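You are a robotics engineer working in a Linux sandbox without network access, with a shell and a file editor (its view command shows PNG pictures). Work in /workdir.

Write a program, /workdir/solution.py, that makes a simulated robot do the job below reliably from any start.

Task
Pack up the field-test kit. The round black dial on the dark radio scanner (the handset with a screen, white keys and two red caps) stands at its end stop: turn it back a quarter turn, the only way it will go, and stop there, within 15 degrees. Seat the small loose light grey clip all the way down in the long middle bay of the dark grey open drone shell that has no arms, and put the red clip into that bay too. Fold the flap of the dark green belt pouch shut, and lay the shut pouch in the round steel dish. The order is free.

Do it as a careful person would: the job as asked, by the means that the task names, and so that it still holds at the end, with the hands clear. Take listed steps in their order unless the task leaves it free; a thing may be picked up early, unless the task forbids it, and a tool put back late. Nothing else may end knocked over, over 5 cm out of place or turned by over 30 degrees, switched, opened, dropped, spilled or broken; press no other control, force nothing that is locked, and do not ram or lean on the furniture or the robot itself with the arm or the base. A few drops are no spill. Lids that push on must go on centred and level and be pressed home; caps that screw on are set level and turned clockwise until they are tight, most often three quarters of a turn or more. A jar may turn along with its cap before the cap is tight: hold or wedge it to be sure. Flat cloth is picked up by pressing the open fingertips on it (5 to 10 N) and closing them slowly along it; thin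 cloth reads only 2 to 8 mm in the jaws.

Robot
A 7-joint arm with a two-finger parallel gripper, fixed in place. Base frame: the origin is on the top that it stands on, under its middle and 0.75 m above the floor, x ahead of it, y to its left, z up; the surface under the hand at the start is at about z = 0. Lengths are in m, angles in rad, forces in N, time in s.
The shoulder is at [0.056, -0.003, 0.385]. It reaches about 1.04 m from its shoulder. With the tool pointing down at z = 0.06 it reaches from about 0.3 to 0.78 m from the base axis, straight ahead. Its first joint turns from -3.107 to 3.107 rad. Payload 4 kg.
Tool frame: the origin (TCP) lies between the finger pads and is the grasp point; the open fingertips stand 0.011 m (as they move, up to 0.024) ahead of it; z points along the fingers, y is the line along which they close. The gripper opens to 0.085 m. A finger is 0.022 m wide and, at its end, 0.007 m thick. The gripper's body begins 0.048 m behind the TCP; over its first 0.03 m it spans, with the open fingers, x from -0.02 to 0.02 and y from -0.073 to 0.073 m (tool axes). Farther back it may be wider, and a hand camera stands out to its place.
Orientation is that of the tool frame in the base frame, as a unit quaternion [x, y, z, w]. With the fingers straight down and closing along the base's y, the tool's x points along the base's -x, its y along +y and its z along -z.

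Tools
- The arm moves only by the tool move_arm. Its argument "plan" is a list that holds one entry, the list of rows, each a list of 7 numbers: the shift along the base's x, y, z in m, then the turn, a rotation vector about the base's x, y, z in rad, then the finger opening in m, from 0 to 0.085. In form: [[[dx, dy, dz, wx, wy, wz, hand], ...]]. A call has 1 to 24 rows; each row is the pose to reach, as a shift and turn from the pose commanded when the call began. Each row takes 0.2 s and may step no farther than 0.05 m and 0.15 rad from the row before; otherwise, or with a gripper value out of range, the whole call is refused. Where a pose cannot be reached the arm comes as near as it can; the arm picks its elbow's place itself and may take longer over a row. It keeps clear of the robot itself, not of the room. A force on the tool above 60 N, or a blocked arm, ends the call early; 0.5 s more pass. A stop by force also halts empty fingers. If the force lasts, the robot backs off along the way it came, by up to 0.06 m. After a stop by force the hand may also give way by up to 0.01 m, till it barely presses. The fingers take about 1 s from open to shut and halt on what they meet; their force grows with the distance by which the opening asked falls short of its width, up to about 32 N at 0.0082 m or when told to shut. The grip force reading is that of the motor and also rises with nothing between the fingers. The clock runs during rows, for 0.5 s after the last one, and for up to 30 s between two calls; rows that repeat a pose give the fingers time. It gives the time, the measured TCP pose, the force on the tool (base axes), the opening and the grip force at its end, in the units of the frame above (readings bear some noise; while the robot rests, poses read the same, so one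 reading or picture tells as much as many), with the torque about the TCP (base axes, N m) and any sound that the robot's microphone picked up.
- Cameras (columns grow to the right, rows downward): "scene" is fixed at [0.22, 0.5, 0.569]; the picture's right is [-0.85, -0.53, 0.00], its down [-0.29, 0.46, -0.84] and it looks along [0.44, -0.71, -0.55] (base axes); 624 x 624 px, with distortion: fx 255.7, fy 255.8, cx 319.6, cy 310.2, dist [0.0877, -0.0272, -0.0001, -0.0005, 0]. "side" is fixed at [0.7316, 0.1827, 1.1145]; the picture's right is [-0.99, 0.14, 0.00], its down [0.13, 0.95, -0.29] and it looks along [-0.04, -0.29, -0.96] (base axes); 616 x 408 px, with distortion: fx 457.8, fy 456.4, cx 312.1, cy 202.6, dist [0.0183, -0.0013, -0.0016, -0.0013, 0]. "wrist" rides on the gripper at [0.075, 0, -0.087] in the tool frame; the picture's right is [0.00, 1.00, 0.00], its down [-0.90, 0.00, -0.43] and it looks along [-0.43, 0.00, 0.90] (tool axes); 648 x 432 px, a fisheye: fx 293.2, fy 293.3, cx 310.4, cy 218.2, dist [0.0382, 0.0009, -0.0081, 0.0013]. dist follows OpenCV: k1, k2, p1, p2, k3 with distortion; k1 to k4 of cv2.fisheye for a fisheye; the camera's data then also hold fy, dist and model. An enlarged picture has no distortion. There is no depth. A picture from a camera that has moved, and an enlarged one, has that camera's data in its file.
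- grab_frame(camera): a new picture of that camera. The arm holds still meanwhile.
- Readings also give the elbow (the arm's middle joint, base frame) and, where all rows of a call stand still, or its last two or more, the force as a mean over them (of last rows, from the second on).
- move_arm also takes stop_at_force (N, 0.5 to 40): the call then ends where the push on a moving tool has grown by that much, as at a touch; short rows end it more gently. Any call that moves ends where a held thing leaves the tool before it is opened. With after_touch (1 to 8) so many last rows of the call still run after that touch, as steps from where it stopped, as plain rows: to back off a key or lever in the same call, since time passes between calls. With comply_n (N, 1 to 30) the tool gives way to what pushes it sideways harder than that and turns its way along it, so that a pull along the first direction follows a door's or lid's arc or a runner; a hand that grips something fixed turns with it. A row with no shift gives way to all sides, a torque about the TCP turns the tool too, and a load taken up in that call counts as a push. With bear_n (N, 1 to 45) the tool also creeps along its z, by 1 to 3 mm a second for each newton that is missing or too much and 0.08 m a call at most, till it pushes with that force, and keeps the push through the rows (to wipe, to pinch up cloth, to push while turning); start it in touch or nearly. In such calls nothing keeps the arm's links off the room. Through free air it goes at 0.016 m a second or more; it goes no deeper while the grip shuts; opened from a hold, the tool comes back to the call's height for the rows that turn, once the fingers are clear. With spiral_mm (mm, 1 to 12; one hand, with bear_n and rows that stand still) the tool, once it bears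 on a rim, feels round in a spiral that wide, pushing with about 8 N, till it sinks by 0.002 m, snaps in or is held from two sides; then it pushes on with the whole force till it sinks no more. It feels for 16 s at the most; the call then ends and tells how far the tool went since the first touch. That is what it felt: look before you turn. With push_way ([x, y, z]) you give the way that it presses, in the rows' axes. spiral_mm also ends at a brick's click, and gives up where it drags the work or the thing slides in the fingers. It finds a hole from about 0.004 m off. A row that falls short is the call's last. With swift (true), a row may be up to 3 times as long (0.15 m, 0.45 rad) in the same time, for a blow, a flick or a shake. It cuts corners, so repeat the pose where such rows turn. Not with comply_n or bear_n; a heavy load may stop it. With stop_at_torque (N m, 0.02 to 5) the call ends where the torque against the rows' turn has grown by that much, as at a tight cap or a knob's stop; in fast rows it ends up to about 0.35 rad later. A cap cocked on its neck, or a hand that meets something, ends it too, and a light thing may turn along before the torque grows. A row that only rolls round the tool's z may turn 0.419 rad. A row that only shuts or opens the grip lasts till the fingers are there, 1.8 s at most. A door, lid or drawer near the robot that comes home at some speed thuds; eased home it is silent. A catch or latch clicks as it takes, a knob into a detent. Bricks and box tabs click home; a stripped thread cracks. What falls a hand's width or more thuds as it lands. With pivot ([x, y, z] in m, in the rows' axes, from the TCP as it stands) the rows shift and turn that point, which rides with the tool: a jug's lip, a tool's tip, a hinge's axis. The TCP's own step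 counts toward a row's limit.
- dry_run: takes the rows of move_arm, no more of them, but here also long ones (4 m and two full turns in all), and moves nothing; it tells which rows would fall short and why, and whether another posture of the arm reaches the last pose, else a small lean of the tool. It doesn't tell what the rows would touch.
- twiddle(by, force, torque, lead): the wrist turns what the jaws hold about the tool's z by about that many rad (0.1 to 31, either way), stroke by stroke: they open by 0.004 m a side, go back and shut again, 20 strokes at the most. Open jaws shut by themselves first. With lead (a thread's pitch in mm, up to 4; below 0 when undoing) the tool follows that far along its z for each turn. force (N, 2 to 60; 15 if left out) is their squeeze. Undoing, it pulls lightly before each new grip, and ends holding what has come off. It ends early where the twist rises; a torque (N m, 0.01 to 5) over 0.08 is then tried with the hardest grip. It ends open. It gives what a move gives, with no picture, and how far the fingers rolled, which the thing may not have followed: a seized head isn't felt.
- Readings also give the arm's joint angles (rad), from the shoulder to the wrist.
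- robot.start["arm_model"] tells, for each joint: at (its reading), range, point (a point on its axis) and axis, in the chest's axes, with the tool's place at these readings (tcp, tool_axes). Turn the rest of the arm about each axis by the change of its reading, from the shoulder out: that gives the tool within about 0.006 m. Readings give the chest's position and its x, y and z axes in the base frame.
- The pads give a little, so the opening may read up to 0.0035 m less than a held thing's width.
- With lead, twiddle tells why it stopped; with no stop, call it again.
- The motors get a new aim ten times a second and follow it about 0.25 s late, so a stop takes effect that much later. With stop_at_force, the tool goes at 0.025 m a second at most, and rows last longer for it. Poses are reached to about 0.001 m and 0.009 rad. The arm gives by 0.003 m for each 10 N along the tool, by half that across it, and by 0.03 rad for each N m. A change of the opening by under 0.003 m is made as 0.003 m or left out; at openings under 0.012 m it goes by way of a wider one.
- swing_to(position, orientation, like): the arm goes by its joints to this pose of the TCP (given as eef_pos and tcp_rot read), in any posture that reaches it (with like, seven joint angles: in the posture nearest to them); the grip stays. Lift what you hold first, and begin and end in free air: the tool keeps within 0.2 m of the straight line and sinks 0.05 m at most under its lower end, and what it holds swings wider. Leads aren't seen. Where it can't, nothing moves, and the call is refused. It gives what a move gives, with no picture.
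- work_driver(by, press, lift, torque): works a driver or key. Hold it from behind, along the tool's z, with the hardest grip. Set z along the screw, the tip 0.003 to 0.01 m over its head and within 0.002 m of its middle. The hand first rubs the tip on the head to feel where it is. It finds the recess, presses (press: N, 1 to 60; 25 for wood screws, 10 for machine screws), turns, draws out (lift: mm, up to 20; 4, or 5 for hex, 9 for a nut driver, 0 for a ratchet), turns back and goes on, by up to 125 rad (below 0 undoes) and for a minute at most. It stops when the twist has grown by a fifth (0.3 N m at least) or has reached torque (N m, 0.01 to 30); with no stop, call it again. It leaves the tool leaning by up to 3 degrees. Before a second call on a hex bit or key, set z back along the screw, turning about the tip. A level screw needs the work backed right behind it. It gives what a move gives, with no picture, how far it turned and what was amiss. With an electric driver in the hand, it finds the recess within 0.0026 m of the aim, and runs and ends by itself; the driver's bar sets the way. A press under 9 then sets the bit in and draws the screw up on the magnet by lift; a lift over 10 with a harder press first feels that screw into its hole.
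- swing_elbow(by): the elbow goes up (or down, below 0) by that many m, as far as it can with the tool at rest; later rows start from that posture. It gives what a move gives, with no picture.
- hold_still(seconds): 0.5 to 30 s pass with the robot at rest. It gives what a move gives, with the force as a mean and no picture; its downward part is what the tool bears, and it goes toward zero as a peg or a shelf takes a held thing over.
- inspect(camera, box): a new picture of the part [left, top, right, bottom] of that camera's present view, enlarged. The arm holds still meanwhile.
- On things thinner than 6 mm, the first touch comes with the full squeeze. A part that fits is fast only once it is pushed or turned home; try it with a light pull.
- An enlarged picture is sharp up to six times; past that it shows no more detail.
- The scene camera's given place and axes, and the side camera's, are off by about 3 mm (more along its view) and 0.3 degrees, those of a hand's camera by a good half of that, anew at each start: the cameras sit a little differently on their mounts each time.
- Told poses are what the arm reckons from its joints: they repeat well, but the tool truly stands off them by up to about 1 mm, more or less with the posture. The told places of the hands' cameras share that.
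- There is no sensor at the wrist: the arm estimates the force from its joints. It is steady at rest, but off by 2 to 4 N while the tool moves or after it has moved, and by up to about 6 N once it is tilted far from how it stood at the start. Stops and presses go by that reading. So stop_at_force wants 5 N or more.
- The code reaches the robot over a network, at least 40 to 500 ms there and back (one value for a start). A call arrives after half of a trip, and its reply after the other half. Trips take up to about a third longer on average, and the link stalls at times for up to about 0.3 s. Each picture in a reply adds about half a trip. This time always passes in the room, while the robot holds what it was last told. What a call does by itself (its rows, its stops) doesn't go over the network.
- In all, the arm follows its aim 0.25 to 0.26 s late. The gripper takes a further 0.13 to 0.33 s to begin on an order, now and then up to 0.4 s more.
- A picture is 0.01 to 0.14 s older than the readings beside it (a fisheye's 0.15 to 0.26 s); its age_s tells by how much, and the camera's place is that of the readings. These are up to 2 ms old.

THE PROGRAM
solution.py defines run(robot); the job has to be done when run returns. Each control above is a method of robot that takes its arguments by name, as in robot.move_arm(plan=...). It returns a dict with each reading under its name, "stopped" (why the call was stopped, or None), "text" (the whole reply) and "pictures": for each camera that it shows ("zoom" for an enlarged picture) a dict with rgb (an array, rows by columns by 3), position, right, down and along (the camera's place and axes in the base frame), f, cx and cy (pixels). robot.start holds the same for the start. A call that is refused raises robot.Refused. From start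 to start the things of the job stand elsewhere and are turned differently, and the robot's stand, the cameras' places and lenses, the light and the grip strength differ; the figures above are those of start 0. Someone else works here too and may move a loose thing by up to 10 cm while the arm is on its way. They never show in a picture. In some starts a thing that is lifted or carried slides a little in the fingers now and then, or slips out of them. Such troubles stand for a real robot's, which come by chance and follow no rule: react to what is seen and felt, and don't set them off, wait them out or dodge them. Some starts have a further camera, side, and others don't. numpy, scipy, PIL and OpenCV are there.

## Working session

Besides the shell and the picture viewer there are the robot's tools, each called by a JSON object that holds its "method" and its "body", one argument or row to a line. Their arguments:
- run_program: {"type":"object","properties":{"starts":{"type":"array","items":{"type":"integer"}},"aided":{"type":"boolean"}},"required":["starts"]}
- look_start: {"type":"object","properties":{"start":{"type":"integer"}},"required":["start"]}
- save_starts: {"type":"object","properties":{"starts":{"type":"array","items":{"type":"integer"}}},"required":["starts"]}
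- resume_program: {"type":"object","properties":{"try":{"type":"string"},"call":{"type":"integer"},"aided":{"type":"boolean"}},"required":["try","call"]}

Start 0 reads:
clock: 0.0
eef_pos: [0.2842, -0.3616, 0.293]
tcp_rot: [0.0, 1.0, 0.0, 0.0]
contact_force: [0.0, 0.0, 0.0]
ft_torque: [0.0, 0.0, 0.0]
grip_width: 0.0853
gripper_force: 0.0
joint angles: [-0.967, 0.393, 0.07, 1.754, -0.031, 0.997, -2.093]
elbow: [0.1472, -0.1361, 0.7729]
chest position: [-0.0002, 0.0001, 0.3847]
chest axes: [[1.0, -0.0004, 0.0], [0.0004, 1.0, 0.0], [0.0, 0.0, 1.0]]
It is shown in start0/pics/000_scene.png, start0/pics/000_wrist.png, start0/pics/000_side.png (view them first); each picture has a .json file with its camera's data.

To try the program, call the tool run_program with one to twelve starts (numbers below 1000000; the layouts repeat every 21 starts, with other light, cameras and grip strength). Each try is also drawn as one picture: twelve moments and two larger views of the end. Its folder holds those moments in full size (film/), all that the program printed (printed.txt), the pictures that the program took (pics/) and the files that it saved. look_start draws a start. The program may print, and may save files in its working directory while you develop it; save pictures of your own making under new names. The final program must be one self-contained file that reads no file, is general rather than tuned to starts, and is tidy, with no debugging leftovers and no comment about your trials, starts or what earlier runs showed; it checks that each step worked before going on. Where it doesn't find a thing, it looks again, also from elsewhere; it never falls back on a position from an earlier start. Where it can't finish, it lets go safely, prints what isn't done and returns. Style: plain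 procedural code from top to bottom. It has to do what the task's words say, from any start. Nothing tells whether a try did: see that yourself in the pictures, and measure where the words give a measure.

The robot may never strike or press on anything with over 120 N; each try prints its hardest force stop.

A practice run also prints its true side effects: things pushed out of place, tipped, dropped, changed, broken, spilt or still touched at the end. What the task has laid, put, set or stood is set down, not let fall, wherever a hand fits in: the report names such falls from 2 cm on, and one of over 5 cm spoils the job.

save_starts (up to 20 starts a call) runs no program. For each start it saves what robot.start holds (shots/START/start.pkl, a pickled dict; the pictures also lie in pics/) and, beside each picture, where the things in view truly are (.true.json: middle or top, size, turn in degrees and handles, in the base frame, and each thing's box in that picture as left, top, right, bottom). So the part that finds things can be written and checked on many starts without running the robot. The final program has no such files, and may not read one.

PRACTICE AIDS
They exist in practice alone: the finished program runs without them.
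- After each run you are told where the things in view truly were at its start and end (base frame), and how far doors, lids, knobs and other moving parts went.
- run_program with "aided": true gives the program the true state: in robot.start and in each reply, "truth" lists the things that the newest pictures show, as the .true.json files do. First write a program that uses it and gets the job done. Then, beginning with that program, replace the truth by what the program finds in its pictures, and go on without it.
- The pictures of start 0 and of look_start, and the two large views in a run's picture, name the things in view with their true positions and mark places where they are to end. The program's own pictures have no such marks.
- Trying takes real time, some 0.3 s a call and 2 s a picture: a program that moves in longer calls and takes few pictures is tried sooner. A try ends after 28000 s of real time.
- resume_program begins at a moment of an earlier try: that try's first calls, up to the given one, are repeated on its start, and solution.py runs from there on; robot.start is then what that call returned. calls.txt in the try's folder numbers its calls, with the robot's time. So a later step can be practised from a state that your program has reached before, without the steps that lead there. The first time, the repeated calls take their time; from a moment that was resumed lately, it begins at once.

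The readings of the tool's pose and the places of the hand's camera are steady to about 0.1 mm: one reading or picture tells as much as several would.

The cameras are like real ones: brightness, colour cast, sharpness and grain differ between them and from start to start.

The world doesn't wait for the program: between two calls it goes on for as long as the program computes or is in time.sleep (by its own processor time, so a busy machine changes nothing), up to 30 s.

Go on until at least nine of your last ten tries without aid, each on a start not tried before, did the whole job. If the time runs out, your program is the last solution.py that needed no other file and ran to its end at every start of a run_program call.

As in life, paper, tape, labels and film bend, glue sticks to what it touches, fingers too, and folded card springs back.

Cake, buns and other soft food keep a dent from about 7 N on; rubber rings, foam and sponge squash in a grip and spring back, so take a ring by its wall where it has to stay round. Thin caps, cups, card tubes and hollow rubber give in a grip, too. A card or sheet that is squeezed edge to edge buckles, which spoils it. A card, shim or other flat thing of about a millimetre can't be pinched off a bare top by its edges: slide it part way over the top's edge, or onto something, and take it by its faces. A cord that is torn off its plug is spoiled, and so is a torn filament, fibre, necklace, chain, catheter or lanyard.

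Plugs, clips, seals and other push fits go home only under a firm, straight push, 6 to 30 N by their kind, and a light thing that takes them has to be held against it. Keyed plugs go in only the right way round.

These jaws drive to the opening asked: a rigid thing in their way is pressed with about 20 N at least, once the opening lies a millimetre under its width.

```bash
cd /workdir; ls -laR . | head -50; cat start0/pics/*.json; nproc; free -g; python3 -c "import cv2, scipy, numpy, sys; print(cv2.__version__, scipy.__version__, numpy.__version__, sys.version)"; pip list 2>/dev/null
```

```text
.:
total 16
drwxr-xr-x  4 agent agent 4096 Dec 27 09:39 .
drwxr-xr-x 22 root  root  4096 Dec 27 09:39 ..
drwxr-xr-x  2 agent agent 4096 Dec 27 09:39 pics
drwxr-xr-x  3 agent agent 4096 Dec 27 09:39 start0

./pics:
total 8
drwxr-xr-x 2 agent agent 4096 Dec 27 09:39 .
drwxr-xr-x 4 agent agent 4096 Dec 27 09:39 ..

./start0:
total 12
drwxr-xr-x 3 agent agent 4096 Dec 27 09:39 .
drwxr-xr-x 4 agent agent 4096 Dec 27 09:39 ..
drwxr-xr-x 2 agent agent 4096 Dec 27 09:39 pics

./start0/pics:
total 1464
drwxr-xr-x 2 agent agent   4096 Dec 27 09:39 .
drwxr-xr-x 3 agent agent   4096 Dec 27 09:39 ..
-rw-r--r-- 1 agent agent    273 Jan  1  1970 000_scene.json
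-rw-r--r-- 1 agent agent 632576 Jan  1  1970 000_scene.png
-rw-r--r-- 1 agent agent    276 Jan  1  1970 000_side.json
-rw-r--r-- 1 agent agent 437302 Jan  1  1970 000_side.png
-rw-r--r-- 1 agent agent    271 Jan  1  1970 000_wrist.json
-rw-r--r-- 1 agent agent 403332 Jan  1  1970 000_wrist.png
{"position": [0.22, 0.5, 0.569], "right": [-0.8475, -0.5308, 0.0], "down": [-0.2895, 0.4622, -0.8382], "along": [0.4449, -0.7104, -0.5453], "f": 255.7, "cx": 319.6, "cy": 310.2, "fy": 255.8, "dist": [0.0877, -0.0272, -0.0001, -0.0005, 0], "model": "radial", "age_s": 0.077}{"position": [0.7316, 0.1827, 1.1145], "right": [-0.9908, 0.1354, 0.0], "down": [0.1295, 0.948, -0.2906], "along": [-0.0393, -0.288, -0.9568], "f": 457.8, "cx": 312.1, "cy": 202.6, "fy": 456.4, "dist": [0.0183, -0.0013, -0.0016, -0.0013, 0], "model": "radial", "age_s": 0.038}{"position": [0.2086, -0.3611, 0.3808], "right": [0.0006, 1.0, 0.0007], "down": [0.9024, -0.001, 0.4308], "along": [0.4308, 0.0004, -0.9025], "f": 293.2, "cx": 310.4, "cy": 218.2, "fy": 293.3, "dist": [0.0382, 0.0009, -0.0081, 0.0013], "model": "fisheye", "age_s": 0.198}2
               total        used        free      shared  buff/cache   available
Mem:               3           0           3           0           0           3
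Swap:              0           0           0
4.12.0 1.16.1 2.3.5 3.13.15 (main, Aug  5 2026, 12:25:43) [GCC 15.3.0]
```

View /workdir/start0/pics/000_scene.png

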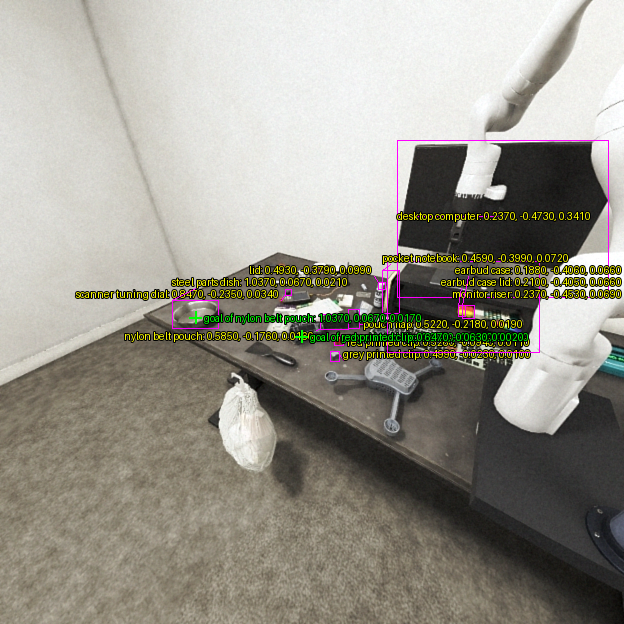

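View /workdir/start0/pics/000_wrist.png

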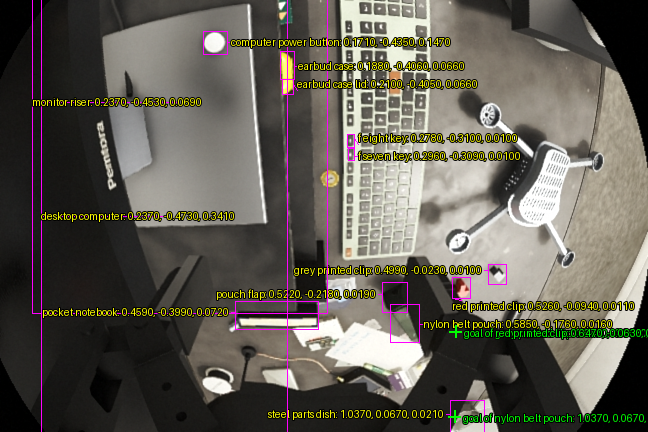

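View /workdir/start0/pics/000_side.png

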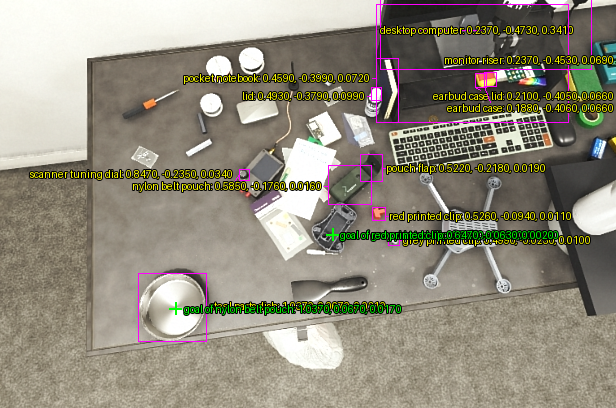

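{"method": "save_starts", "body": {
  "starts": [0,1,2,3,4,5,6,7,8,9,10,11,12,13,14,15,16,17,18,19]
}}

```text
shots/0: start.pkl, pics/000_scene.true.json, pics/000_wrist.true.json, pics/000_side.true.json
shots/1: start.pkl, pics/000_scene.true.json, pics/000_wrist.true.json, pics/000_side.true.json
shots/2: start.pkl, pics/000_scene.true.json, pics/000_wrist.true.json, pics/000_side.true.json
shots/3: start.pkl, pics/000_scene.true.json, pics/000_wrist.true.json, pics/000_side.true.json
shots/4: start.pkl, pics/000_scene.true.json, pics/000_wrist.true.json, pics/000_side.true.json
shots/5: start.pkl, pics/000_scene.true.json, pics/000_wrist.true.json, pics/000_side.true.json
shots/6: start.pkl, pics/000_scene.true.json, pics/000_wrist.true.json, pics/000_side.true.json
shots/7: start.pkl, pics/000_scene.true.json, pics/000_wrist.true.json, pics/000_side.true.json
shots/8: start.pkl, pics/000_scene.true.json, pics/000_wrist.true.json, pics/000_side.true.json
shots/9: start.pkl, pics/000_scene.true.json, pics/000_wrist.true.json, pics/000_side.true.json
shots/10: start.pkl, pics/000_scene.true.json, pics/000_wrist.true.json, pics/000_side.true.json
shots/11: start.pkl, pics/000_scene.true.json, pics/000_wrist.true.json, pics/000_side.true.json
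shots/12: start.pkl, pics/000_scene.true.json, pics/000_wrist.true.json, pics/000_side.true.json
shots/13: start.pkl, pics/000_scene.true.json, pics/000_wrist.true.json, pics/000_side.true.json
shots/14: start.pkl, pics/000_scene.true.json, pics/000_wrist.true.json, pics/000_side.true.json
shots/15: start.pkl, pics/000_scene.true.json, pics/000_wrist.true.json, pics/000_side.true.json
shots/16: start.pkl, pics/000_scene.true.json, pics/000_wrist.true.json, pics/000_side.true.json
shots/17: start.pkl, pics/000_scene.true.json, pics/000_wrist.true.json, pics/000_side.true.json
shots/18: start.pkl, pics/000_scene.true.json, pics/000_wrist.true.json, pics/000_side.true.json
shots/19: start.pkl, pics/000_scene.true.json, pics/000_wrist.true.json, pics/000_side.true.json
```

```bash
cd /workdir; ls -R shots/0; cat shots/0/pics/000_side.true.json; echo; python3 -c "
import pickle
s=pickle.load(open('shots/0/start.pkl','rb'))
for k,v in s.items():
    if k!='pictures': print(k, v)
print({k:{a:(b if a!='rgb' else b.shape) for a,b in v.items()} for k,v in s['pictures'].items()})
"
```

```text
shots/0:
pics
start.pkl

shots/0/pics:
000_scene.json
000_scene.png
000_scene.true.json
000_side.json
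000_side.png
000_side.true.json
000_wrist.json
000_wrist.png
000_wrist.true.json
{"time_s": 0.0, "things": [{"name": "scanner tuning dial", "centre": [0.847, -0.235, 0.034], "handles": [[0.847, -0.235, 0.035]], "moves": "turns", "axis": [0.0, 0.0, -1.0], "pivot": [0.847, -0.235, 0.026], "now": 180.0, "shut_open": [0.0, 180.0], "box": [239, 169, 249, 180]}, {"name": "grey printed clip", "centre": [0.499, -0.023, 0.01], "size": [0.027, 0.027, 0.019], "yaw": -84.0, "tilt": 0, "foot_top_z": [0.0, 0.019], "box": [388, 233, 399, 245]}, {"name": "spare shell bay", "top": [0.647, -0.063, 0.002], "size": [0.096, 0.032], "yaw": -131.0}, {"name": "red printed clip", "centre": [0.526, -0.094, 0.011], "size": [0.03, 0.026, 0.021], "yaw": 156.0, "tilt": 0, "foot_top_z": [0.0, 0.021], "box": [372, 207, 385, 220]}, {"name": "pouch flap", "centre": [0.522, -0.218, 0.019], "handles": [[0.515, -0.223, 0.05]], "moves": "turns", "axis": [-0.56, 0.83, 0.0], "pivot": [0.543, -0.204, 0.002], "now": -0.0, "shut_open": [93.0, 0.0], "box": [360, 154, 382, 181]}, {"name": "nylon belt pouch", "centre": [0.585, -0.176, 0.016], "size": [0.099, 0.048, 0.033], "yaw": -146.0, "tilt": 0, "foot_top_z": [0.0, 0.033], "box": [328, 165, 371, 204]}, {"name": "steel parts dish", "centre": [1.037, 0.067, 0.021], "size": [0.15, 0.146, 0.042], "yaw": 139.0, "tilt": 0, "foot_top_z": [0.0, 0.042], "box": [138, 273, 206, 341]}, {"name": "desktop computer", "centre": [0.237, -0.473, 0.341], "size": [0.49, 0.14, 0.405], "yaw": -178.0, "tilt": 0, "foot_top_z": [0.139, 0.544], "box": [380, -7, 591, 69]}, {"name": "computer power button", "centre": [0.171, -0.435, 0.147], "handles": [[0.171, -0.435, 0.15]], "moves": "slides", "axis": [0.0, 0.0, -1.0], "now": -0.0, "shut_open": [0.0, 0.002]}, {"name": "monitor riser", "centre":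 [0.237, -0.453, 0.069], "size": [0.419, 0.21, 0.138], "yaw": -178.0, "tilt": 0, "foot_top_z": [0.0, 0.139], "box": [376, 4, 568, 122]}, {"name": "earbud case lid", "centre": [0.21, -0.405, 0.066], "handles": [[0.214, -0.405, 0.066]], "moves": "turns", "axis": [0.03, -1.0, 0.0], "pivot": [0.202, -0.405, 0.075], "now": -0.0, "shut_open": [0.0, 110.0], "box": [475, 73, 486, 87]}, {"name": "earbud case", "centre": [0.188, -0.406, 0.066], "size": [0.029, 0.052, 0.021], "yaw": -178.0, "tilt": 0, "foot_top_z": [0.055, 0.076], "box": [484, 72, 496, 86]}, {"name": "lid", "centre": [0.493, -0.379, 0.099], "size": [0.024, 0.024, 0.016], "yaw": 155.0, "tilt": 0, "foot_top_z": [0.091, 0.107], "box": [371, 87, 381, 100]}, {"name": "pocket notebook", "centre": [0.459, -0.399, 0.072], "size": [0.016, 0.094, 0.143], "yaw": -178.0, "tilt": 0, "foot_top_z": [0.0, 0.143], "box": [376, 58, 398, 122]}, {"name": "f eight key", "centre": [0.278, -0.31, 0.01], "handles": [[0.278, -0.309, 0.011]], "moves": "slides", "axis": [0.0, -0.05, -1.0], "now": -0.0, "shut_open": [0.0, 0.001]}, {"name": "f seven key", "centre": [0.296, -0.309, 0.01], "handles": [[0.296, -0.309, 0.011]], "moves": "slides", "axis": [0.0, -0.05, -1.0], "now": -0.0, "shut_open": [0.0, 0.001]}]}
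stopped None
text clock: 0.0
eef_pos: [0.2842, -0.3616, 0.293]
tcp_rot: [0.0, 1.0, 0.0, 0.0]
contact_force: [0.0, 0.0, 0.0]
ft_torque: [0.0, 0.0, 0.0]
grip_width: 0.0853
gripper_force: 0.0
joint angles: [-0.967, 0.393, 0.07, 1.754, -0.031, 0.997, -2.093]
elbow: [0.1472, -0.1361, 0.7729]
chest position: [-0.0002, 0.0001, 0.3847]
chest axes: [[1.0, -0.0004, 0.0], [0.0004, 1.0, 0.0], [0.0, 0.0, 1.0]]
clock 0.0
eef_pos [0.2842, -0.3616, 0.293]
tcp_rot [0.0, 1.0, 0.0, 0.0]
contact_force [0.0, 0.0, 0.0]
ft_torque [0.0, 0.0, 0.0]
grip_width 0.0853
gripper_force 0.0
joint angles [-0.967, 0.393, 0.07, 1.754, -0.031, 0.997, -2.093]
elbow [0.1472, -0.1361, 0.7729]
chest position [-0.0002, 0.0001, 0.3847]
chest axes [[1.0, -0.0004, 0.0], [0.0004, 1.0, 0.0], [0.0, 0.0, 1.0]]
arm_model {'at': [-0.96691, 0.39218, 0.07034, 1.75388, -0.03176, 0.99641, -2.09248], 'range': [[-3.05433, 3.05433], [-2.19911, 2.19911], [-3.05433, 3.05433], [0.03491, 2.53073], [-3.05433, 3.05433], [-2.04204, 2.04204], [-3.05433, 3.05433]], 'point': [[0.06, 0.0, -0.1283], [0.0556, -0.0031, 0.0], [0.096, -0.0729, 0.1944], [0.1471, -0.1358, 0.3887], [0.2397, -0.2843, 0.2753], [0.2842, -0.3613, 0.2178], [0.2844, -0.3613, 0.0503]], 'axis': [[0.0, 0.0, 1.0], [0.8232, 0.5678, 0.0], [-0.217, 0.3146, -0.9241], [0.858, 0.5129, -0.0269], [-0.4182, 0.7281, 0.5431], [0.8671, 0.4982, -0.0001], [0.0, 0.0003, 1.0]], 'slides': [False, False, False, False, False, False, False], 'tcp': [0.2844, -0.3613, -0.0917], 'tool_axes': [[-1.0, 0.0001, 0.0], [0.0001, 1.0, -0.0003], [0.0, -0.0003, -1.0]]}
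{'scene': {'position': array([0.22 , 0.5  , 0.569]), 'right': array([-0.8475, -0.5308,  0.    ]), 'down': array([-0.2895,  0.4622, -0.8382]), 'along': array([ 0.4449, -0.7104, -0.5453]), 'f': 255.7, 'cx': 319.6, 'cy': 310.2, 'fy': 255.8, 'dist': array([ 0.0877, -0.0272, -0.0001, -0.0005,  0.    ]), 'model': 'radial', 'age_s': 0.077, 'rgb': (624, 624, 3)}, 'wrist': {'position': array([ 0.2086, -0.3611,  0.3808]), 'right': array([6.e-04, 1.e+00, 7.e-04]), 'down': array([ 0.9024, -0.001 ,  0.4308]), 'along': array([ 4.308e-01,  4.000e-04, -9.025e-01]), 'f': 293.2, 'cx': 310.4, 'cy': 218.2, 'fy': 293.3, 'dist': array([ 0.0382,  0.0009, -0.0081,  0.0013]), 'model': 'fisheye', 'age_s': 0.198, 'rgb': (432, 648, 3)}, 'side': {'position': array([0.7316, 0.1827, 1.1145]), 'right': array([-0.9908,  0.1354,  0.    ]), 'down': array([ 0.1295,  0.948 , -0.2906]), 'along': array([-0.0393, -0.288 , -0.9568]), 'f': 457.8, 'cx': 312.1, 'cy': 202.6, 'fy': 456.4, 'dist': array([ 0.0183, -0.0013, -0.0016, -0.0013,  0.    ]), 'model': 'radial', 'age_s': 0.038, 'rgb': (408, 616, 3)}}
```

{"method": "save_starts", "body": {
  "starts": [20,21,22,23,24,25,26,27,28,29,30,31,32,33,34,35,36,37,38,39]
}}

```text
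shots/20: start.pkl, pics/000_scene.true.json, pics/000_wrist.true.json, pics/000_side.true.json
shots/21: start.pkl, pics/000_scene.true.json, pics/000_wrist.true.json, pics/000_side.true.json
shots/22: start.pkl, pics/000_scene.true.json, pics/000_wrist.true.json, pics/000_side.true.json
shots/23: start.pkl, pics/000_scene.true.json, pics/000_wrist.true.json, pics/000_side.true.json
shots/24: start.pkl, pics/000_scene.true.json, pics/000_wrist.true.json, pics/000_side.true.json
shots/25: start.pkl, pics/000_scene.true.json, pics/000_wrist.true.json, pics/000_side.true.json
shots/26: start.pkl, pics/000_scene.true.json, pics/000_wrist.true.json, pics/000_side.true.json
shots/27: start.pkl, pics/000_scene.true.json, pics/000_wrist.true.json, pics/000_side.true.json
shots/28: start.pkl, pics/000_scene.true.json, pics/000_wrist.true.json, pics/000_side.true.json
shots/29: start.pkl, pics/000_scene.true.json, pics/000_wrist.true.json, pics/000_side.true.json
shots/30: start.pkl, pics/000_scene.true.json, pics/000_wrist.true.json, pics/000_side.true.json
shots/31: start.pkl, pics/000_scene.true.json, pics/000_wrist.true.json, pics/000_side.true.json
shots/32: start.pkl, pics/000_scene.true.json, pics/000_wrist.true.json, pics/000_side.true.json
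shots/33: start.pkl, pics/000_scene.true.json, pics/000_wrist.true.json, pics/000_side.true.json
shots/34: start.pkl, pics/000_scene.true.json, pics/000_wrist.true.json, pics/000_side.true.json
shots/35: start.pkl, pics/000_scene.true.json, pics/000_wrist.true.json, pics/000_side.true.json
shots/36: start.pkl, pics/000_scene.true.json, pics/000_wrist.true.json, pics/000_side.true.json
shots/37: start.pkl, pics/000_scene.true.json, pics/000_wrist.true.json, pics/000_side.true.json
shots/38: start.pkl, pics/000_scene.true.json, pics/000_wrist.true.json, pics/000_side.true.json
shots/39: start.pkl, pics/000_scene.true.json, pics/000_wrist.true.json, pics/000_side.true.json
```

```bash
cd /workdir; mkdir -p dev; cat > dev/summ.py <<'E'
import pickle, json, glob, os, sys
import numpy as np
for s in range(40):
    st=pickle.load(open(f'shots/{s}/start.pkl','rb'))
    T={}
    for f in glob.glob(f'shots/{s}/pics/*.true.json'):
        for t in json.load(open(f))['things']: T[t['name']]=t
    def g(n):
        t=T.get(n)
        if not t: return '-'
        c=t.get('centre',t.get('top'))
        return f"{c} y{t.get('yaw')} s{t.get('size','')}"
    print(s, list(st['pictures']), st['eef_pos'], st['tcp_rot'])
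    if s<21 or s==21:
      for n in ['scanner tuning dial','grey printed clip','red printed clip','spare shell bay','nylon belt pouch','pouch flap','steel parts dish']:
        print('    ',n,g(n), T.get(n,{}).get('now',''), T.get(n,{}).get('shut_open',''))
E
python3 dev/summ.py
```

```text
0 ['scene', 'wrist', 'side'] [0.2842, -0.3616, 0.293] [0.0, 1.0, 0.0, 0.0]
     scanner tuning dial [0.847, -0.235, 0.034] yNone s 180.0 [0.0, 180.0]
     grey printed clip [0.499, -0.023, 0.01] y-84.0 s[0.027, 0.027, 0.019]  
     red printed clip [0.526, -0.094, 0.011] y156.0 s[0.03, 0.026, 0.021]  
     spare shell bay [0.647, -0.063, 0.002] y-131.0 s[0.096, 0.032]  
     nylon belt pouch [0.585, -0.176, 0.016] y-146.0 s[0.099, 0.048, 0.033]  
     pouch flap [0.522, -0.218, 0.019] yNone s -0.0 [93.0, 0.0]
     steel parts dish [1.037, 0.067, 0.021] y139.0 s[0.15, 0.146, 0.042]  
1 ['scene', 'wrist', 'side'] [0.4112, -0.3059, 0.3161] [0.0, 1.0, 0.0, 0.0]
     scanner tuning dial [0.797, -0.235, 0.034] yNone s 180.0 [0.0, 180.0]
     grey printed clip [0.478, 0.037, 0.01] y-67.0 s[0.027, 0.027, 0.019]  
     red printed clip [0.457, 0.085, 0.011] y-69.0 s[0.03, 0.026, 0.021]  
     spare shell bay [0.597, -0.063, 0.002] y-131.0 s[0.096, 0.032]  
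     nylon belt pouch [0.535, -0.176, 0.016] y-146.0 s[0.099, 0.048, 0.033]  
     pouch flap [0.472, -0.218, 0.019] yNone s -0.0 [93.0, 0.0]
     steel parts dish [1.026, -0.084, 0.021] y49.0 s[0.15, 0.146, 0.042]  
2 ['scene', 'wrist', 'side'] [0.456, -0.3111, 0.3241] [0.001, 1.0, 0.0, 0.0]
     scanner tuning dial [0.847, -0.235, 0.034] yNone s 180.0 [0.0, 180.0]
     grey printed clip [0.539, -0.069, 0.01] y24.0 s[0.027, 0.027, 0.019]  
     red printed clip [0.524, -0.001, 0.011] y108.0 s[0.03, 0.026, 0.021]  
     spare shell bay [0.647, -0.063, 0.002] y-131.0 s[0.096, 0.032]  
     nylon belt pouch [0.585, -0.176, 0.016] y-146.0 s[0.099, 0.048, 0.033]  
     pouch flap [0.522, -0.218, 0.019] yNone s -0.0 [93.0, 0.0]
     steel parts dish [1.013, 0.057, 0.021] y-53.0 s[0.15, 0.146, 0.042]  
3 ['scene', 'wrist', 'side'] [0.3444, -0.3736, 0.2688] [0.0, 1.0, 0.001, 0.0]
     scanner tuning dial [0.847, -0.235, 0.034] yNone s 180.0 [0.0, 180.0]
     grey printed clip [0.542, 0.114, 0.01] y-173.0 s[0.027, 0.027, 0.019]  
     red printed clip [0.53, -0.018, 0.011] y62.0 s[0.03, 0.026, 0.021]  
     spare shell bay [0.647, -0.063, 0.002] y-131.0 s[0.096, 0.032]  
     nylon belt pouch [0.529, -0.153, 0.016] y84.0 s[0.099, 0.048, 0.033]  
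     pouch flap [0.537, -0.076, 0.019] yNone s -0.0 [93.0, 0.0]
     steel parts dish [1.032, -0.042, 0.021] y143.0 s[0.15, 0.146, 0.042]  
4 ['scene', 'wrist', 'side'] [0.4093, 0.2777, 0.2651] [0.001, 1.0, 0.0, 0.0]
     scanner tuning dial [0.847, -0.235, 0.034] yNone s 180.0 [0.0, 180.0]
     grey printed clip [0.542, 0.113, 0.01] y-110.0 s[0.027, 0.027, 0.019]  
     red printed clip [0.53, -0.022, 0.011] y96.0 s[0.03, 0.026, 0.021]  
     spare shell bay [0.647, -0.063, 0.002] y-131.0 s[0.096, 0.032]  
     nylon belt pouch [0.585, -0.176, 0.016] y-146.0 s[0.099, 0.048, 0.033]  
     pouch flap [0.522, -0.218, 0.019] yNone s -0.0 [93.0, 0.0]
     steel parts dish [0.994, -0.161, 0.021] y-129.0 s[0.15, 0.146, 0.042]  
5 ['scene', 'wrist', 'side'] [0.4588, 0.0225, 0.3403] [0.001, 1.0, 0.0, -0.001]
     scanner tuning dial [0.847, -0.235, 0.034] yNone s 180.0 [0.0, 180.0]
     grey printed clip [0.501, 0.025, 0.01] y38.0 s[0.027, 0.027, 0.019]  
     red printed clip [0.525, -0.09, 0.011] y116.0 s[0.03, 0.026, 0.021]  
     spare shell bay [0.647, -0.063, 0.002] y-131.0 s[0.096, 0.032]  
     nylon belt pouch [0.585, -0.176, 0.016] y-146.0 s[0.099, 0.048, 0.033]  
     pouch flap [0.522, -0.218, 0.019] yNone s -0.0 [93.0, 0.0]
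     steel parts dish [0.993, -0.038, 0.021] y21.0 s[0.15, 0.146, 0.042]  
6 ['scene', 'wrist', 'side'] [0.2681, -0.3731, 0.2789] [-0.001, 1.0, 0.0, 0.0]
     scanner tuning dial [0.897, -0.234, 0.034] yNone s 180.0 [0.0, 180.0]
     grey printed clip [0.562, 0.104, 0.01] y148.0 s[0.027, 0.027, 0.019]  
     red printed clip [0.573, -0.026, 0.011] y78.0 s[0.03, 0.026, 0.021]  
     spare shell bay [0.697, -0.063, 0.002] y-131.0 s[0.096, 0.032]  
     nylon belt pouch [0.636, -0.176, 0.016] y-146.0 s[0.099, 0.048, 0.033]  
     pouch flap [0.572, -0.218, 0.019] yNone s -0.0 [93.0, 0.0]
     steel parts dish [1.005, -0.009, 0.021] y101.0 s[0.15, 0.146, 0.042]  
7 ['scene', 'wrist', 'side'] [0.4735, 0.2665, 0.3479] [0.001, 1.0, 0.0, 0.0]
     scanner tuning dial [0.797, -0.235, 0.034] yNone s 180.0 [0.0, 180.0]
     grey printed clip [0.504, -0.056, 0.01] y-101.0 s[0.027, 0.027, 0.019]  
     red printed clip [0.46, 0.118, 0.011] y29.0 s[0.03, 0.026, 0.021]  
     spare shell bay [0.597, -0.063, 0.002] y-131.0 s[0.096, 0.032]  
     nylon belt pouch [0.474, -0.163, 0.016] y84.0 s[0.099, 0.048, 0.033]  
     pouch flap [0.482, -0.087, 0.019] yNone s -0.0 [93.0, 0.0]
     steel parts dish [0.96, -0.099, 0.021] y-142.0 s[0.15, 0.146, 0.042]  
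8 ['scene', 'wrist', 'side'] [0.4139, 0.0905, 0.25] [0.0, 1.0, 0.0, 0.0]
     scanner tuning dial [0.847, -0.234, 0.034] yNone s 180.0 [0.0, 180.0]
     grey printed clip [0.51, 0.039, 0.01] y-125.0 s[0.027, 0.027, 0.019]  
     red printed clip [0.5, -0.012, 0.011] y-18.0 s[0.03, 0.026, 0.021]  
     spare shell bay [0.647, -0.063, 0.002] y-131.0 s[0.096, 0.032]  
     nylon belt pouch [0.52, -0.203, 0.016] y-102.0 s[0.099, 0.048, 0.033]  
     pouch flap [0.504, -0.278, 0.019] yNone s -0.0 [93.0, 0.0]
     steel parts dish [1.03, 0.083, 0.021] y-4.0 s[0.15, 0.146, 0.042]  
9 ['scene', 'wrist', 'side'] [0.487, -0.2404, 0.343] [0.001, 1.0, 0.0, 0.0]
     scanner tuning dial [0.847, -0.235, 0.034] yNone s 180.0 [0.0, 180.0]
     grey printed clip [0.542, -0.111, 0.01] y135.0 s[0.027, 0.027, 0.019]  
     red printed clip [0.497, 0.007, 0.011] y22.0 s[0.03, 0.026, 0.021]  
     spare shell bay [0.647, -0.063, 0.002] y-131.0 s[0.096, 0.032]  
     nylon belt pouch [0.529, -0.205, 0.016] y-91.0 s[0.099, 0.048, 0.033]  
     pouch flap [0.527, -0.282, 0.019] yNone s -0.0 [93.0, 0.0]
     steel parts dish [0.974, 0.039, 0.021] y-154.0 s[0.15, 0.146, 0.042]  
10 ['scene', 'wrist', 'side'] [0.5392, 0.0677, 0.2846] [0.001, 1.0, 0.0, 0.0]
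     scanner tuning dial [0.847, -0.235, 0.034] yNone s 180.0 [0.0, 180.0]
     grey printed clip [0.505, -0.118, 0.01] y103.0 s[0.027, 0.027, 0.019]  
     red printed clip [0.521, -0.023, 0.011] y-40.0 s[0.03, 0.026, 0.021]  
     spare shell bay [0.647, -0.063, 0.002] y-131.0 s[0.096, 0.032]  
     nylon belt pouch [0.548, -0.192, 0.016] y1.0 s[0.099, 0.048, 0.033]  
     pouch flap [0.625, -0.191, 0.019] yNone s -0.0 [93.0, 0.0]
     steel parts dish [0.973, -0.028, 0.021] y-91.0 s[0.15, 0.146, 0.042]  
11 ['scene', 'wrist', 'side'] [0.5756, 0.1453, 0.253] [0.001, 1.0, 0.0, 0.0]
     scanner tuning dial [0.797, -0.235, 0.034] yNone s 180.0 [0.0, 180.0]
     grey printed clip [0.447, 0.119, 0.01] y-161.0 s[0.027, 0.027, 0.019]  
     red printed clip [0.455, -0.006, 0.011] y-53.0 s[0.03, 0.026, 0.021]  
     spare shell bay [0.597, -0.063, 0.002] y-131.0 s[0.096, 0.032]  
     nylon belt pouch [0.459, -0.097, 0.016] y-99.0 s[0.099, 0.048, 0.033]  
     pouch flap [0.447, -0.173, 0.019] yNone s -0.0 [93.0, 0.0]
     steel parts dish [0.925, 0.032, 0.021] y-24.0 s[0.15, 0.146, 0.042]  
12 ['scene', 'wrist', 'side'] [0.4918, 0.0754, 0.3462] [0.0, 1.0, 0.0, 0.0]
     scanner tuning dial [0.847, -0.234, 0.034] yNone s 180.0 [0.0, 180.0]
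     grey printed clip [0.539, 0.025, 0.01] y-86.0 s[0.027, 0.027, 0.019]  
     red printed clip [0.544, 0.1, 0.011] y-39.0 s[0.03, 0.026, 0.021]  
     spare shell bay [0.647, -0.063, 0.002] y-131.0 s[0.096, 0.032]  
     nylon belt pouch [0.586, -0.176, 0.016] y-146.0 s[0.099, 0.048, 0.033]  
     pouch flap [0.522, -0.218, 0.019] yNone s -0.0 [93.0, 0.0]
     steel parts dish [1.006, 0.06, 0.021] y71.0 s[0.15, 0.146, 0.042]  
13 ['scene', 'wrist', 'side'] [0.2969, -0.3511, 0.3488] [0.0, 1.0, 0.0, 0.0]
     scanner tuning dial [0.433, -0.764, 0.034] yNone s 180.0 [0.0, 180.0]
     grey printed clip [0.365, -0.396, 0.01] y46.0 s[0.027, 0.027, 0.019]  
     red printed clip [0.322, -0.42, 0.011] y56.0 s[0.03, 0.026, 0.021]  
     spare shell bay [0.413, -0.502, 0.002] y-176.0 s[0.096, 0.032]  
     nylon belt pouch [0.231, -0.525, 0.016] y-91.0 s[0.099, 0.048, 0.033]  
     pouch flap [0.229, -0.602, 0.019] yNone s 0.1 [93.0, 0.0]
     steel parts dish [0.709, -0.696, 0.021] y-165.0 s[0.15, 0.146, 0.042]  
14 ['scene', 'wrist', 'side'] [0.5406, 0.0559, 0.2568] [0.001, 1.0, 0.0, 0.0]
     scanner tuning dial [0.847, -0.235, 0.034] yNone s 180.0 [0.0, 180.0]
     grey printed clip [0.494, -0.145, 0.01] y133.0 s[0.027, 0.027, 0.019]  
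     red printed clip [0.547, -0.072, 0.011] y2.0 s[0.03, 0.026, 0.021]  
     spare shell bay [0.647, -0.063, 0.002] y-131.0 s[0.096, 0.032]  
     nylon belt pouch [0.585, -0.176, 0.016] y-146.0 s[0.099, 0.048, 0.033]  
     pouch flap [0.522, -0.218, 0.019] yNone s -0.0 [93.0, 0.0]
     steel parts dish [0.998, 0.037, 0.021] y-66.0 s[0.15, 0.146, 0.042]  
15 ['scene', 'wrist', 'side'] [0.491, -0.2326, 0.3516] [0.0, 1.0, -0.001, 0.001]
     scanner tuning dial [0.797, -0.234, 0.034] yNone s 180.0 [0.0, 180.0]
     grey printed clip [0.467, -0.029, 0.01] y136.0 s[0.027, 0.027, 0.019]  
     red printed clip [0.468, -0.118, 0.011] y-90.0 s[0.03, 0.026, 0.021]  
     spare shell bay [0.597, -0.063, 0.002] y-131.0 s[0.096, 0.032]  
     nylon belt pouch [0.52, -0.182, 0.017] y-2.0 s[0.099, 0.048, 0.033]  
     pouch flap [0.597, -0.185, 0.02] yNone s 0.1 [93.0, 0.0]
     steel parts dish [0.918, -0.047, 0.021] y73.0 s[0.15, 0.146, 0.042]  
16 ['scene', 'wrist', 'side'] [0.5782, -0.143, 0.2412] [0.0, 1.0, 0.0, -0.001]
     scanner tuning dial [0.847, -0.235, 0.034] yNone s 180.0 [0.0, 180.0]
     grey printed clip [0.495, 0.078, 0.01] y-118.0 s[0.027, 0.027, 0.019]  
     red printed clip [0.535, -0.228, 0.011] y180.0 s[0.03, 0.026, 0.021]  
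     spare shell bay [0.647, -0.063, 0.002] y-131.0 s[0.096, 0.032]  
     nylon belt pouch [0.538, -0.177, 0.016] y3.0 s[0.099, 0.048, 0.033]  
     pouch flap [0.615, -0.173, 0.019] yNone s -0.0 [93.0, 0.0]
     steel parts dish [1.009, 0.068, 0.021] y-167.0 s[0.15, 0.146, 0.042]  
17 ['scene', 'wrist', 'side'] [0.4942, -0.2267, 0.3436] [-0.001, 1.0, 0.0, 0.001]
     scanner tuning dial [0.797, -0.234, 0.034] yNone s 180.0 [0.0, 180.0]
     grey printed clip [0.454, 0.075, 0.01] y54.0 s[0.027, 0.027, 0.019]  
     red printed clip [0.487, -0.079, 0.011] y-66.0 s[0.03, 0.026, 0.021]  
     spare shell bay [0.597, -0.063, 0.002] y-131.0 s[0.096, 0.032]  
     nylon belt pouch [0.536, -0.176, 0.016] y-146.0 s[0.099, 0.048, 0.033]  
     pouch flap [0.472, -0.218, 0.019] yNone s -0.0 [93.0, 0.0]
     steel parts dish [0.969, -0.184, 0.021] y-145.0 s[0.15, 0.146, 0.042]  
18 ['scene', 'wrist', 'side'] [0.5116, -0.1836, 0.2742] [0.0, 1.0, 0.0, 0.001]
     scanner tuning dial [0.797, -0.235, 0.034] yNone s 180.0 [0.0, 180.0]
     grey printed clip [0.494, 0.044, 0.01] y-167.0 s[0.027, 0.027, 0.019]  
     red printed clip [0.466, -0.01, 0.011] y-50.0 s[0.03, 0.026, 0.021]  
     spare shell bay [0.597, -0.063, 0.002] y-131.0 s[0.096, 0.032]  
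     nylon belt pouch [0.535, -0.176, 0.016] y-146.0 s[0.099, 0.048, 0.033]  
     pouch flap [0.472, -0.218, 0.019] yNone s -0.0 [93.0, 0.0]
     steel parts dish [0.948, 0.034, 0.021] y112.0 s[0.15, 0.146, 0.042]  
19 ['scene', 'wrist', 'side'] [0.3208, -0.37, 0.2578] [0.0, 1.0, 0.0, 0.0]
     scanner tuning dial [0.847, -0.235, 0.034] yNone s 180.0 [0.0, 180.0]
     grey printed clip [0.497, 0.049, 0.01] y-172.0 s[0.027, 0.027, 0.019]  
     red printed clip [0.534, -0.085, 0.011] y170.0 s[0.03, 0.026, 0.021]  
     spare shell bay [0.647, -0.063, 0.002] y-131.0 s[0.096, 0.032]  
     nylon belt pouch [0.585, -0.176, 0.016] y-146.0 s[0.099, 0.048, 0.033]  
     pouch flap [0.522, -0.218, 0.019] yNone s -0.0 [93.0, 0.0]
     steel parts dish [0.992, 0.056, 0.021] y106.0 s[0.15, 0.146, 0.042]  
20 ['scene', 'wrist', 'side'] [0.3121, -0.4444, 0.2979] [0.0, 1.0, 0.0, -0.001]
     scanner tuning dial [0.433, -0.764, 0.034] yNone s 180.0 [0.0, 180.0]
     grey printed clip [0.381, -0.353, 0.01] y-56.0 s[0.027, 0.027, 0.019]  
     red printed clip [0.323, -0.438, 0.011] y-9.0 s[0.03, 0.026, 0.021]  
     spare shell bay [0.413, -0.502, 0.002] y-176.0 s[0.096, 0.032]  
     nylon belt pouch [0.238, -0.531, 0.016] y-127.0 s[0.099, 0.048, 0.033]  
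     pouch flap [0.192, -0.593, 0.019] yNone s 0.3 [93.0, 0.0]
     steel parts dish [0.57, -0.817, 0.021] y-41.0 s[0.15, 0.146, 0.042]  
21 ['scene', 'wrist', 'side'] [0.2568, -0.3815, 0.3166] [0.0, 1.0, 0.0, 0.0]
     scanner tuning dial [0.847, -0.234, 0.034] yNone s 180.0 [0.0, 180.0]
     grey printed clip [0.499, -0.023, 0.01] y-83.0 s[0.027, 0.027, 0.019]  
     red printed clip [0.526, -0.094, 0.011] y156.0 s[0.03, 0.026, 0.021]  
     spare shell bay [0.647, -0.063, 0.002] y-131.0 s[0.096, 0.032]  
     nylon belt pouch [0.586, -0.176, 0.016] y-146.0 s[0.099, 0.048, 0.033]  
     pouch flap [0.522, -0.218, 0.019] yNone s -0.0 [93.0, 0.0]
     steel parts dish [1.037, 0.067, 0.021] y139.0 s[0.15, 0.146, 0.042]  
22 ['scene', 'wrist', 'side'] [0.3848, 0.1765, 0.2523] [0.0, 1.0, 0.0, 0.0]
23 ['scene', 'wrist', 'side'] [0.5741, 0.0539, 0.2601] [0.001, 1.0, 0.0, 0.001]
24 ['scene', 'wrist', 'side'] [0.5285, 0.1282, 0.2476] [0.002, 1.0, 0.0, 0.001]
25 ['scene', 'wrist', 'side'] [0.3889, -0.2086, 0.2906] [0.0, 1.0, -0.001, 0.0]
26 ['scene', 'wrist', 'side'] [0.5516, 0.176, 0.2557] [0.001, 1.0, 0.0, 0.0]
27 ['scene', 'wrist', 'side'] [0.4642, -0.2823, 0.3512] [0.0, 1.0, 0.0, 0.0]
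28 ['scene', 'wrist', 'side'] [0.5521, 0.1442, 0.2783] [0.001, 1.0, 0.0, 0.0]
29 ['scene', 'wrist', 'side'] [0.3779, -0.2394, 0.25] [0.0, 1.0, 0.0, 0.0]
30 ['scene', 'wrist', 'side'] [0.4949, -0.0707, 0.3066] [0.0, 1.0, 0.0, 0.0]
31 ['scene', 'wrist', 'side'] [0.5278, -0.0564, 0.2622] [0.0, 1.0, 0.0, -0.001]
32 ['scene', 'wrist', 'side'] [0.494, 0.1851, 0.2761] [0.0, 1.0, 0.0, 0.0]
33 ['scene', 'wrist', 'side'] [0.5421, 0.0435, 0.2569] [0.001, 1.0, 0.001, 0.001]
34 ['scene', 'wrist', 'side'] [0.4063, -0.3603, 0.3368] [-0.001, 1.0, 0.0, 0.0]
35 ['scene', 'wrist', 'side'] [0.3071, -0.3267, 0.2872] [0.0, 1.0, 0.0, 0.001]
36 ['scene', 'wrist', 'side'] [0.4849, 0.2436, 0.3239] [0.0, 1.0, 0.0, -0.001]
37 ['scene', 'wrist', 'side'] [0.4694, -0.2732, 0.3482] [0.001, 1.0, 0.0, 0.0]
38 ['scene', 'wrist', 'side'] [0.2633, -0.3772, 0.267] [0.0, 1.0, 0.0, 0.0]
39 ['scene', 'wrist', 'side'] [0.29, -0.3575, 0.2856] [0.0, 1.0, -0.001, 0.0]
```

```bash
cd /workdir; cat > dev/mont.py <<'E'
import pickle, sys, cv2, numpy as np
cam=sys.argv[1]; out=sys.argv[2]; ss=[int(a) for a in sys.argv[3:]]
ims=[]
for s in ss:
    st=pickle.load(open(f'shots/{s}/start.pkl','rb'))
    im=st['pictures'][cam]['rgb'][:,:,::-1].copy()
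    cv2.putText(im,str(s),(5,25),0,0.8,(0,0,255),2)
    ims.append(im)
H=max(i.shape[0] for i in ims); W=max(i.shape[1] for i in ims)
n=3
R=(len(ims)+n-1)//n
M=np.zeros((R*H,n*W,3),np.uint8)
for k,i in enumerate(ims):
    M[(k//n)*H:(k//n)*H+i.shape[0],(k%n)*W:(k%n)*W+i.shape[1]]=i
cv2.imwrite(out,M)
E
python3 dev/mont.py side dev/m1.png 0 1 3 6 7 8 10 13 20; python3 - <<'E'
import pickle
import numpy as np
for s in range(40):
    st=pickle.load(open(f'/workdir/shots/{s}/start.pkl','rb'))
    p=st['pictures']
    print(s, *[f"{k} {p[k]['position'].round(2)} {p[k]['rgb'].shape[:2]} f{p[k]['f']} {p[k]['model'][:3]} |" for k in p], st['joint angles'][0])
E
```

```text
0 scene [0.22 0.5  0.57] (624, 624) f255.7 rad | wrist [ 0.21 -0.36  0.38] (432, 648) f293.2 fis | side [0.73 0.18 1.11] (408, 616) f457.8 rad | -0.967
1 scene [0.4  0.5  0.57] (624, 624) f271.3 rad | wrist [ 0.34 -0.31  0.4 ] (432, 648) f293.2 fis | side [1.02 0.23 1.37] (408, 616) f506.6 rad | -0.602
2 scene [0.4  0.5  0.57] (624, 624) f274.3 rad | wrist [ 0.38 -0.31  0.41] (432, 648) f293.2 fis | side [ 0.76 -0.03  1.12] (408, 616) f344.8 rad | -0.557
3 scene [0.4  0.65 0.73] (624, 624) f254.6 rad | wrist [ 0.27 -0.37  0.36] (432, 648) f293.2 fis | side [0.6  0.1  1.08] (408, 616) f538.7 rad | -0.874
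4 scene [ 0.05 -0.5   0.73] (624, 624) f262.0 rad | wrist [0.33 0.28 0.35] (432, 648) f293.2 fis | side [ 0.67 -0.09  1.06] (408, 616) f440.8 rad | 0.546
5 scene [ 0.22 -0.5   0.73] (624, 624) f277.2 rad | wrist [0.38 0.02 0.43] (432, 648) f293.2 fis | side [ 0.63 -0.29  1.05] (408, 616) f548.7 rad | -0.761
6 scene [0.4  0.65 0.57] (624, 624) f252.2 rad | wrist [ 0.19 -0.37  0.37] (432, 648) f293.2 fis | side [ 0.45 -0.19  1.09] (408, 616) f414.6 rad | -1.007
7 scene [0.05 0.65 0.57] (624, 624) f251.1 rad | wrist [0.4  0.27 0.44] (432, 648) f293.2 fis | side [0.74 0.05 1.07] (408, 616) f348.5 rad | 0.321
8 scene [ 0.4  -0.5   0.73] (624, 624) f249.6 rad | wrist [0.34 0.09 0.34] (432, 648) f293.2 fis | side [0.51 0.08 1.1 ] (408, 616) f537.8 rad | -0.354
9 scene [0.05 0.65 0.73] (624, 624) f261.6 rad | wrist [ 0.41 -0.24  0.43] (432, 648) f293.2 fis | side [0.73 0.02 1.1 ] (408, 616) f362.4 rad | -0.237
10 scene [ 0.22 -0.5   0.73] (624, 624) f260.3 rad | wrist [0.46 0.07 0.37] (432, 648) f293.2 fis | side [ 0.4  -0.26  0.96] (408, 616) f422.4 rad | -0.442
11 scene [0.05 0.65 0.57] (624, 624) f272.3 rad | wrist [0.5  0.15 0.34] (432, 648) f293.2 fis | side [ 0.79 -0.27  1.05] (408, 616) f548.7 rad | -0.082
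12 scene [0.22 0.5  0.57] (624, 624) f251.3 rad | wrist [0.42 0.08 0.43] (432, 648) f293.2 fis | side [ 0.77 -0.29  1.06] (408, 616) f531.9 rad | -0.456
13 scene [ 0.05 -0.5   0.57] (624, 624) f293.2 rad | wrist [ 0.22 -0.35  0.44] (432, 648) f293.2 fis | side [ 0.27 -0.56  1.07] (408, 616) f442.5 rad | -0.913
14 scene [0.4  0.65 0.57] (624, 624) f286.3 rad | wrist [0.46 0.06 0.34] (432, 648) f293.2 fis | side [ 0.92 -0.13  1.06] (408, 616) f487.8 rad | -0.429
15 scene [0.4  0.5  0.73] (624, 624) f304.2 rad | wrist [ 0.42 -0.23  0.44] (432, 648) f293.2 fis | side [ 0.72 -0.11  1.03] (408, 616) f400.8 rad | -0.188
16 scene [0.22 0.65 0.57] (624, 624) f270.7 rad | wrist [ 0.5  -0.14  0.33] (432, 648) f293.2 fis | side [ 0.9  -0.14  1.06] (408, 616) f535.7 rad | 0.115
17 scene [0.22 0.5  0.57] (624, 624) f267.6 rad | wrist [ 0.42 -0.23  0.43] (432, 648) f293.2 fis | side [0.75 0.   1.05] (408, 616) f495.2 rad | -0.122
18 scene [0.22 0.65 0.57] (624, 624) f265.1 rad | wrist [ 0.44 -0.18  0.36] (432, 648) f293.2 fis | side [0.58 0.24 1.04] (408, 616) f535.6 rad | 0.002
19 scene [0.22 0.65 0.57] (624, 624) f254.6 rad | wrist [ 0.25 -0.37  0.35] (432, 648) f293.2 fis | side [ 0.82 -0.12  1.11] (408, 616) f383.4 rad | -0.915
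20 scene [ 0.05 -0.65  0.73] (624, 624) f302.6 rad | wrist [ 0.24 -0.44  0.39] (432, 648) f293.2 fis | side [ 0.57 -0.58  1.02] (408, 616) f504.1 rad | -1.019
21 scene [0.05 0.5  0.57] (624, 624) f249.2 rad | wrist [ 0.18 -0.38  0.4 ] (432, 648) f293.2 fis | side [0.78 0.2  1.12] (408, 616) f384.5 rad | -1.033
22 scene [0.4  0.65 0.57] (624, 624) f266.8 rad | wrist [0.31 0.18 0.34] (432, 648) f293.2 fis | side [ 0.81 -0.16  1.08] (408, 616) f394.4 rad | 0.077
23 scene [ 0.05 -0.5   0.73] (624, 624) f286.1 rad | wrist [0.5  0.05 0.35] (432, 648) f293.2 fis | side [ 0.54 -0.27  1.06] (408, 616) f480.1 rad | -0.407
24 scene [0.4  0.65 0.57] (624, 624) f310.4 rad | wrist [0.45 0.13 0.34] (432, 648) f293.2 fis | side [0.72 0.09 1.08] (408, 616) f545.9 rad | -0.183
25 scene [0.22 0.65 0.57] (624, 624) f258.3 rad | wrist [ 0.31 -0.21  0.38] (432, 648) f293.2 fis | side [ 0.67 -0.01  1.05] (408, 616) f512.7 rad | -0.257
26 scene [ 0.22 -0.5   0.73] (624, 624) f257.2 rad | wrist [0.48 0.18 0.34] (432, 648) f293.2 fis | side [ 0.6  -0.25  1.02] (408, 616) f548.7 rad | -0.023
27 scene [0.05 0.5  0.73] (624, 624) f304.0 rad | wrist [ 0.39 -0.28  0.44] (432, 648) f293.2 fis | side [0.81 0.06 1.04] (408, 616) f386.0 rad | -0.394
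28 scene [ 0.4  -0.5   0.73] (624, 624) f251.8 rad | wrist [0.48 0.14 0.37] (432, 648) f293.2 fis | side [ 0.42 -0.18  1.03] (408, 616) f375.3 rad | -0.106
29 scene [0.22 0.65 0.57] (624, 624) f299.9 rad | wrist [ 0.3  -0.24  0.34] (432, 648) f293.2 fis | side [ 0.7  -0.26  1.11] (408, 616) f548.7 rad | -0.408
30 scene [0.4  0.5  0.57] (624, 624) f276.7 rad | wrist [ 0.42 -0.07  0.39] (432, 648) f293.2 fis | side [1.02 0.   1.03] (408, 616) f342.0 rad | 0.45
31 scene [0.05 0.65 0.73] (624, 624) f250.2 rad | wrist [ 0.45 -0.06  0.35] (432, 648) f293.2 fis | side [ 0.8  -0.33  1.  ] (408, 616) f548.7 rad | 0.398
32 scene [ 0.4  -0.5   0.73] (624, 624) f310.7 rad | wrist [0.42 0.18 0.36] (432, 648) f293.2 fis | side [ 0.56 -0.26  1.06] (408, 616) f532.6 rad | -0.003
33 scene [0.22 0.65 0.73] (624, 624) f272.6 rad | wrist [0.47 0.04 0.34] (432, 648) f293.2 fis | side [ 0.92 -0.25  1.04] (408, 616) f548.7 rad | -0.483
34 scene [ 0.22 -0.65  0.73] (624, 624) f291.2 rad | wrist [ 0.33 -0.36  0.42] (432, 648) f293.2 fis | side [ 0.63 -0.78  1.04] (408, 616) f405.3 rad | -0.764
35 scene [0.05 0.65 0.73] (624, 624) f250.8 rad | wrist [ 0.23 -0.33  0.37] (432, 648) f293.2 fis | side [0.89 0.2  1.04] (408, 616) f337.5 rad | -0.887
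36 scene [ 0.22 -0.5   0.73] (624, 624) f248.3 rad | wrist [0.41 0.24 0.41] (432, 648) f293.2 fis | side [ 0.34 -0.14  1.31] (408, 616) f548.7 rad | 0.213
37 scene [0.4  0.65 0.57] (624, 624) f259.5 rad | wrist [ 0.39 -0.27  0.44] (432, 648) f293.2 fis | side [ 0.72 -0.14  1.09] (408, 616) f522.2 rad | -0.346
38 scene [0.22 0.65 0.57] (624, 624) f287.6 rad | wrist [ 0.19 -0.38  0.35] (432, 648) f293.2 fis | side [ 0.89 -0.14  1.08] (408, 616) f346.9 rad | -1.031
39 scene [0.05 0.5  0.73] (624, 624) f288.1 rad | wrist [ 0.21 -0.36  0.37] (432, 648) f293.2 fis | side [0.78 0.11 1.08] (408, 616) f331.4 rad | -0.949
```

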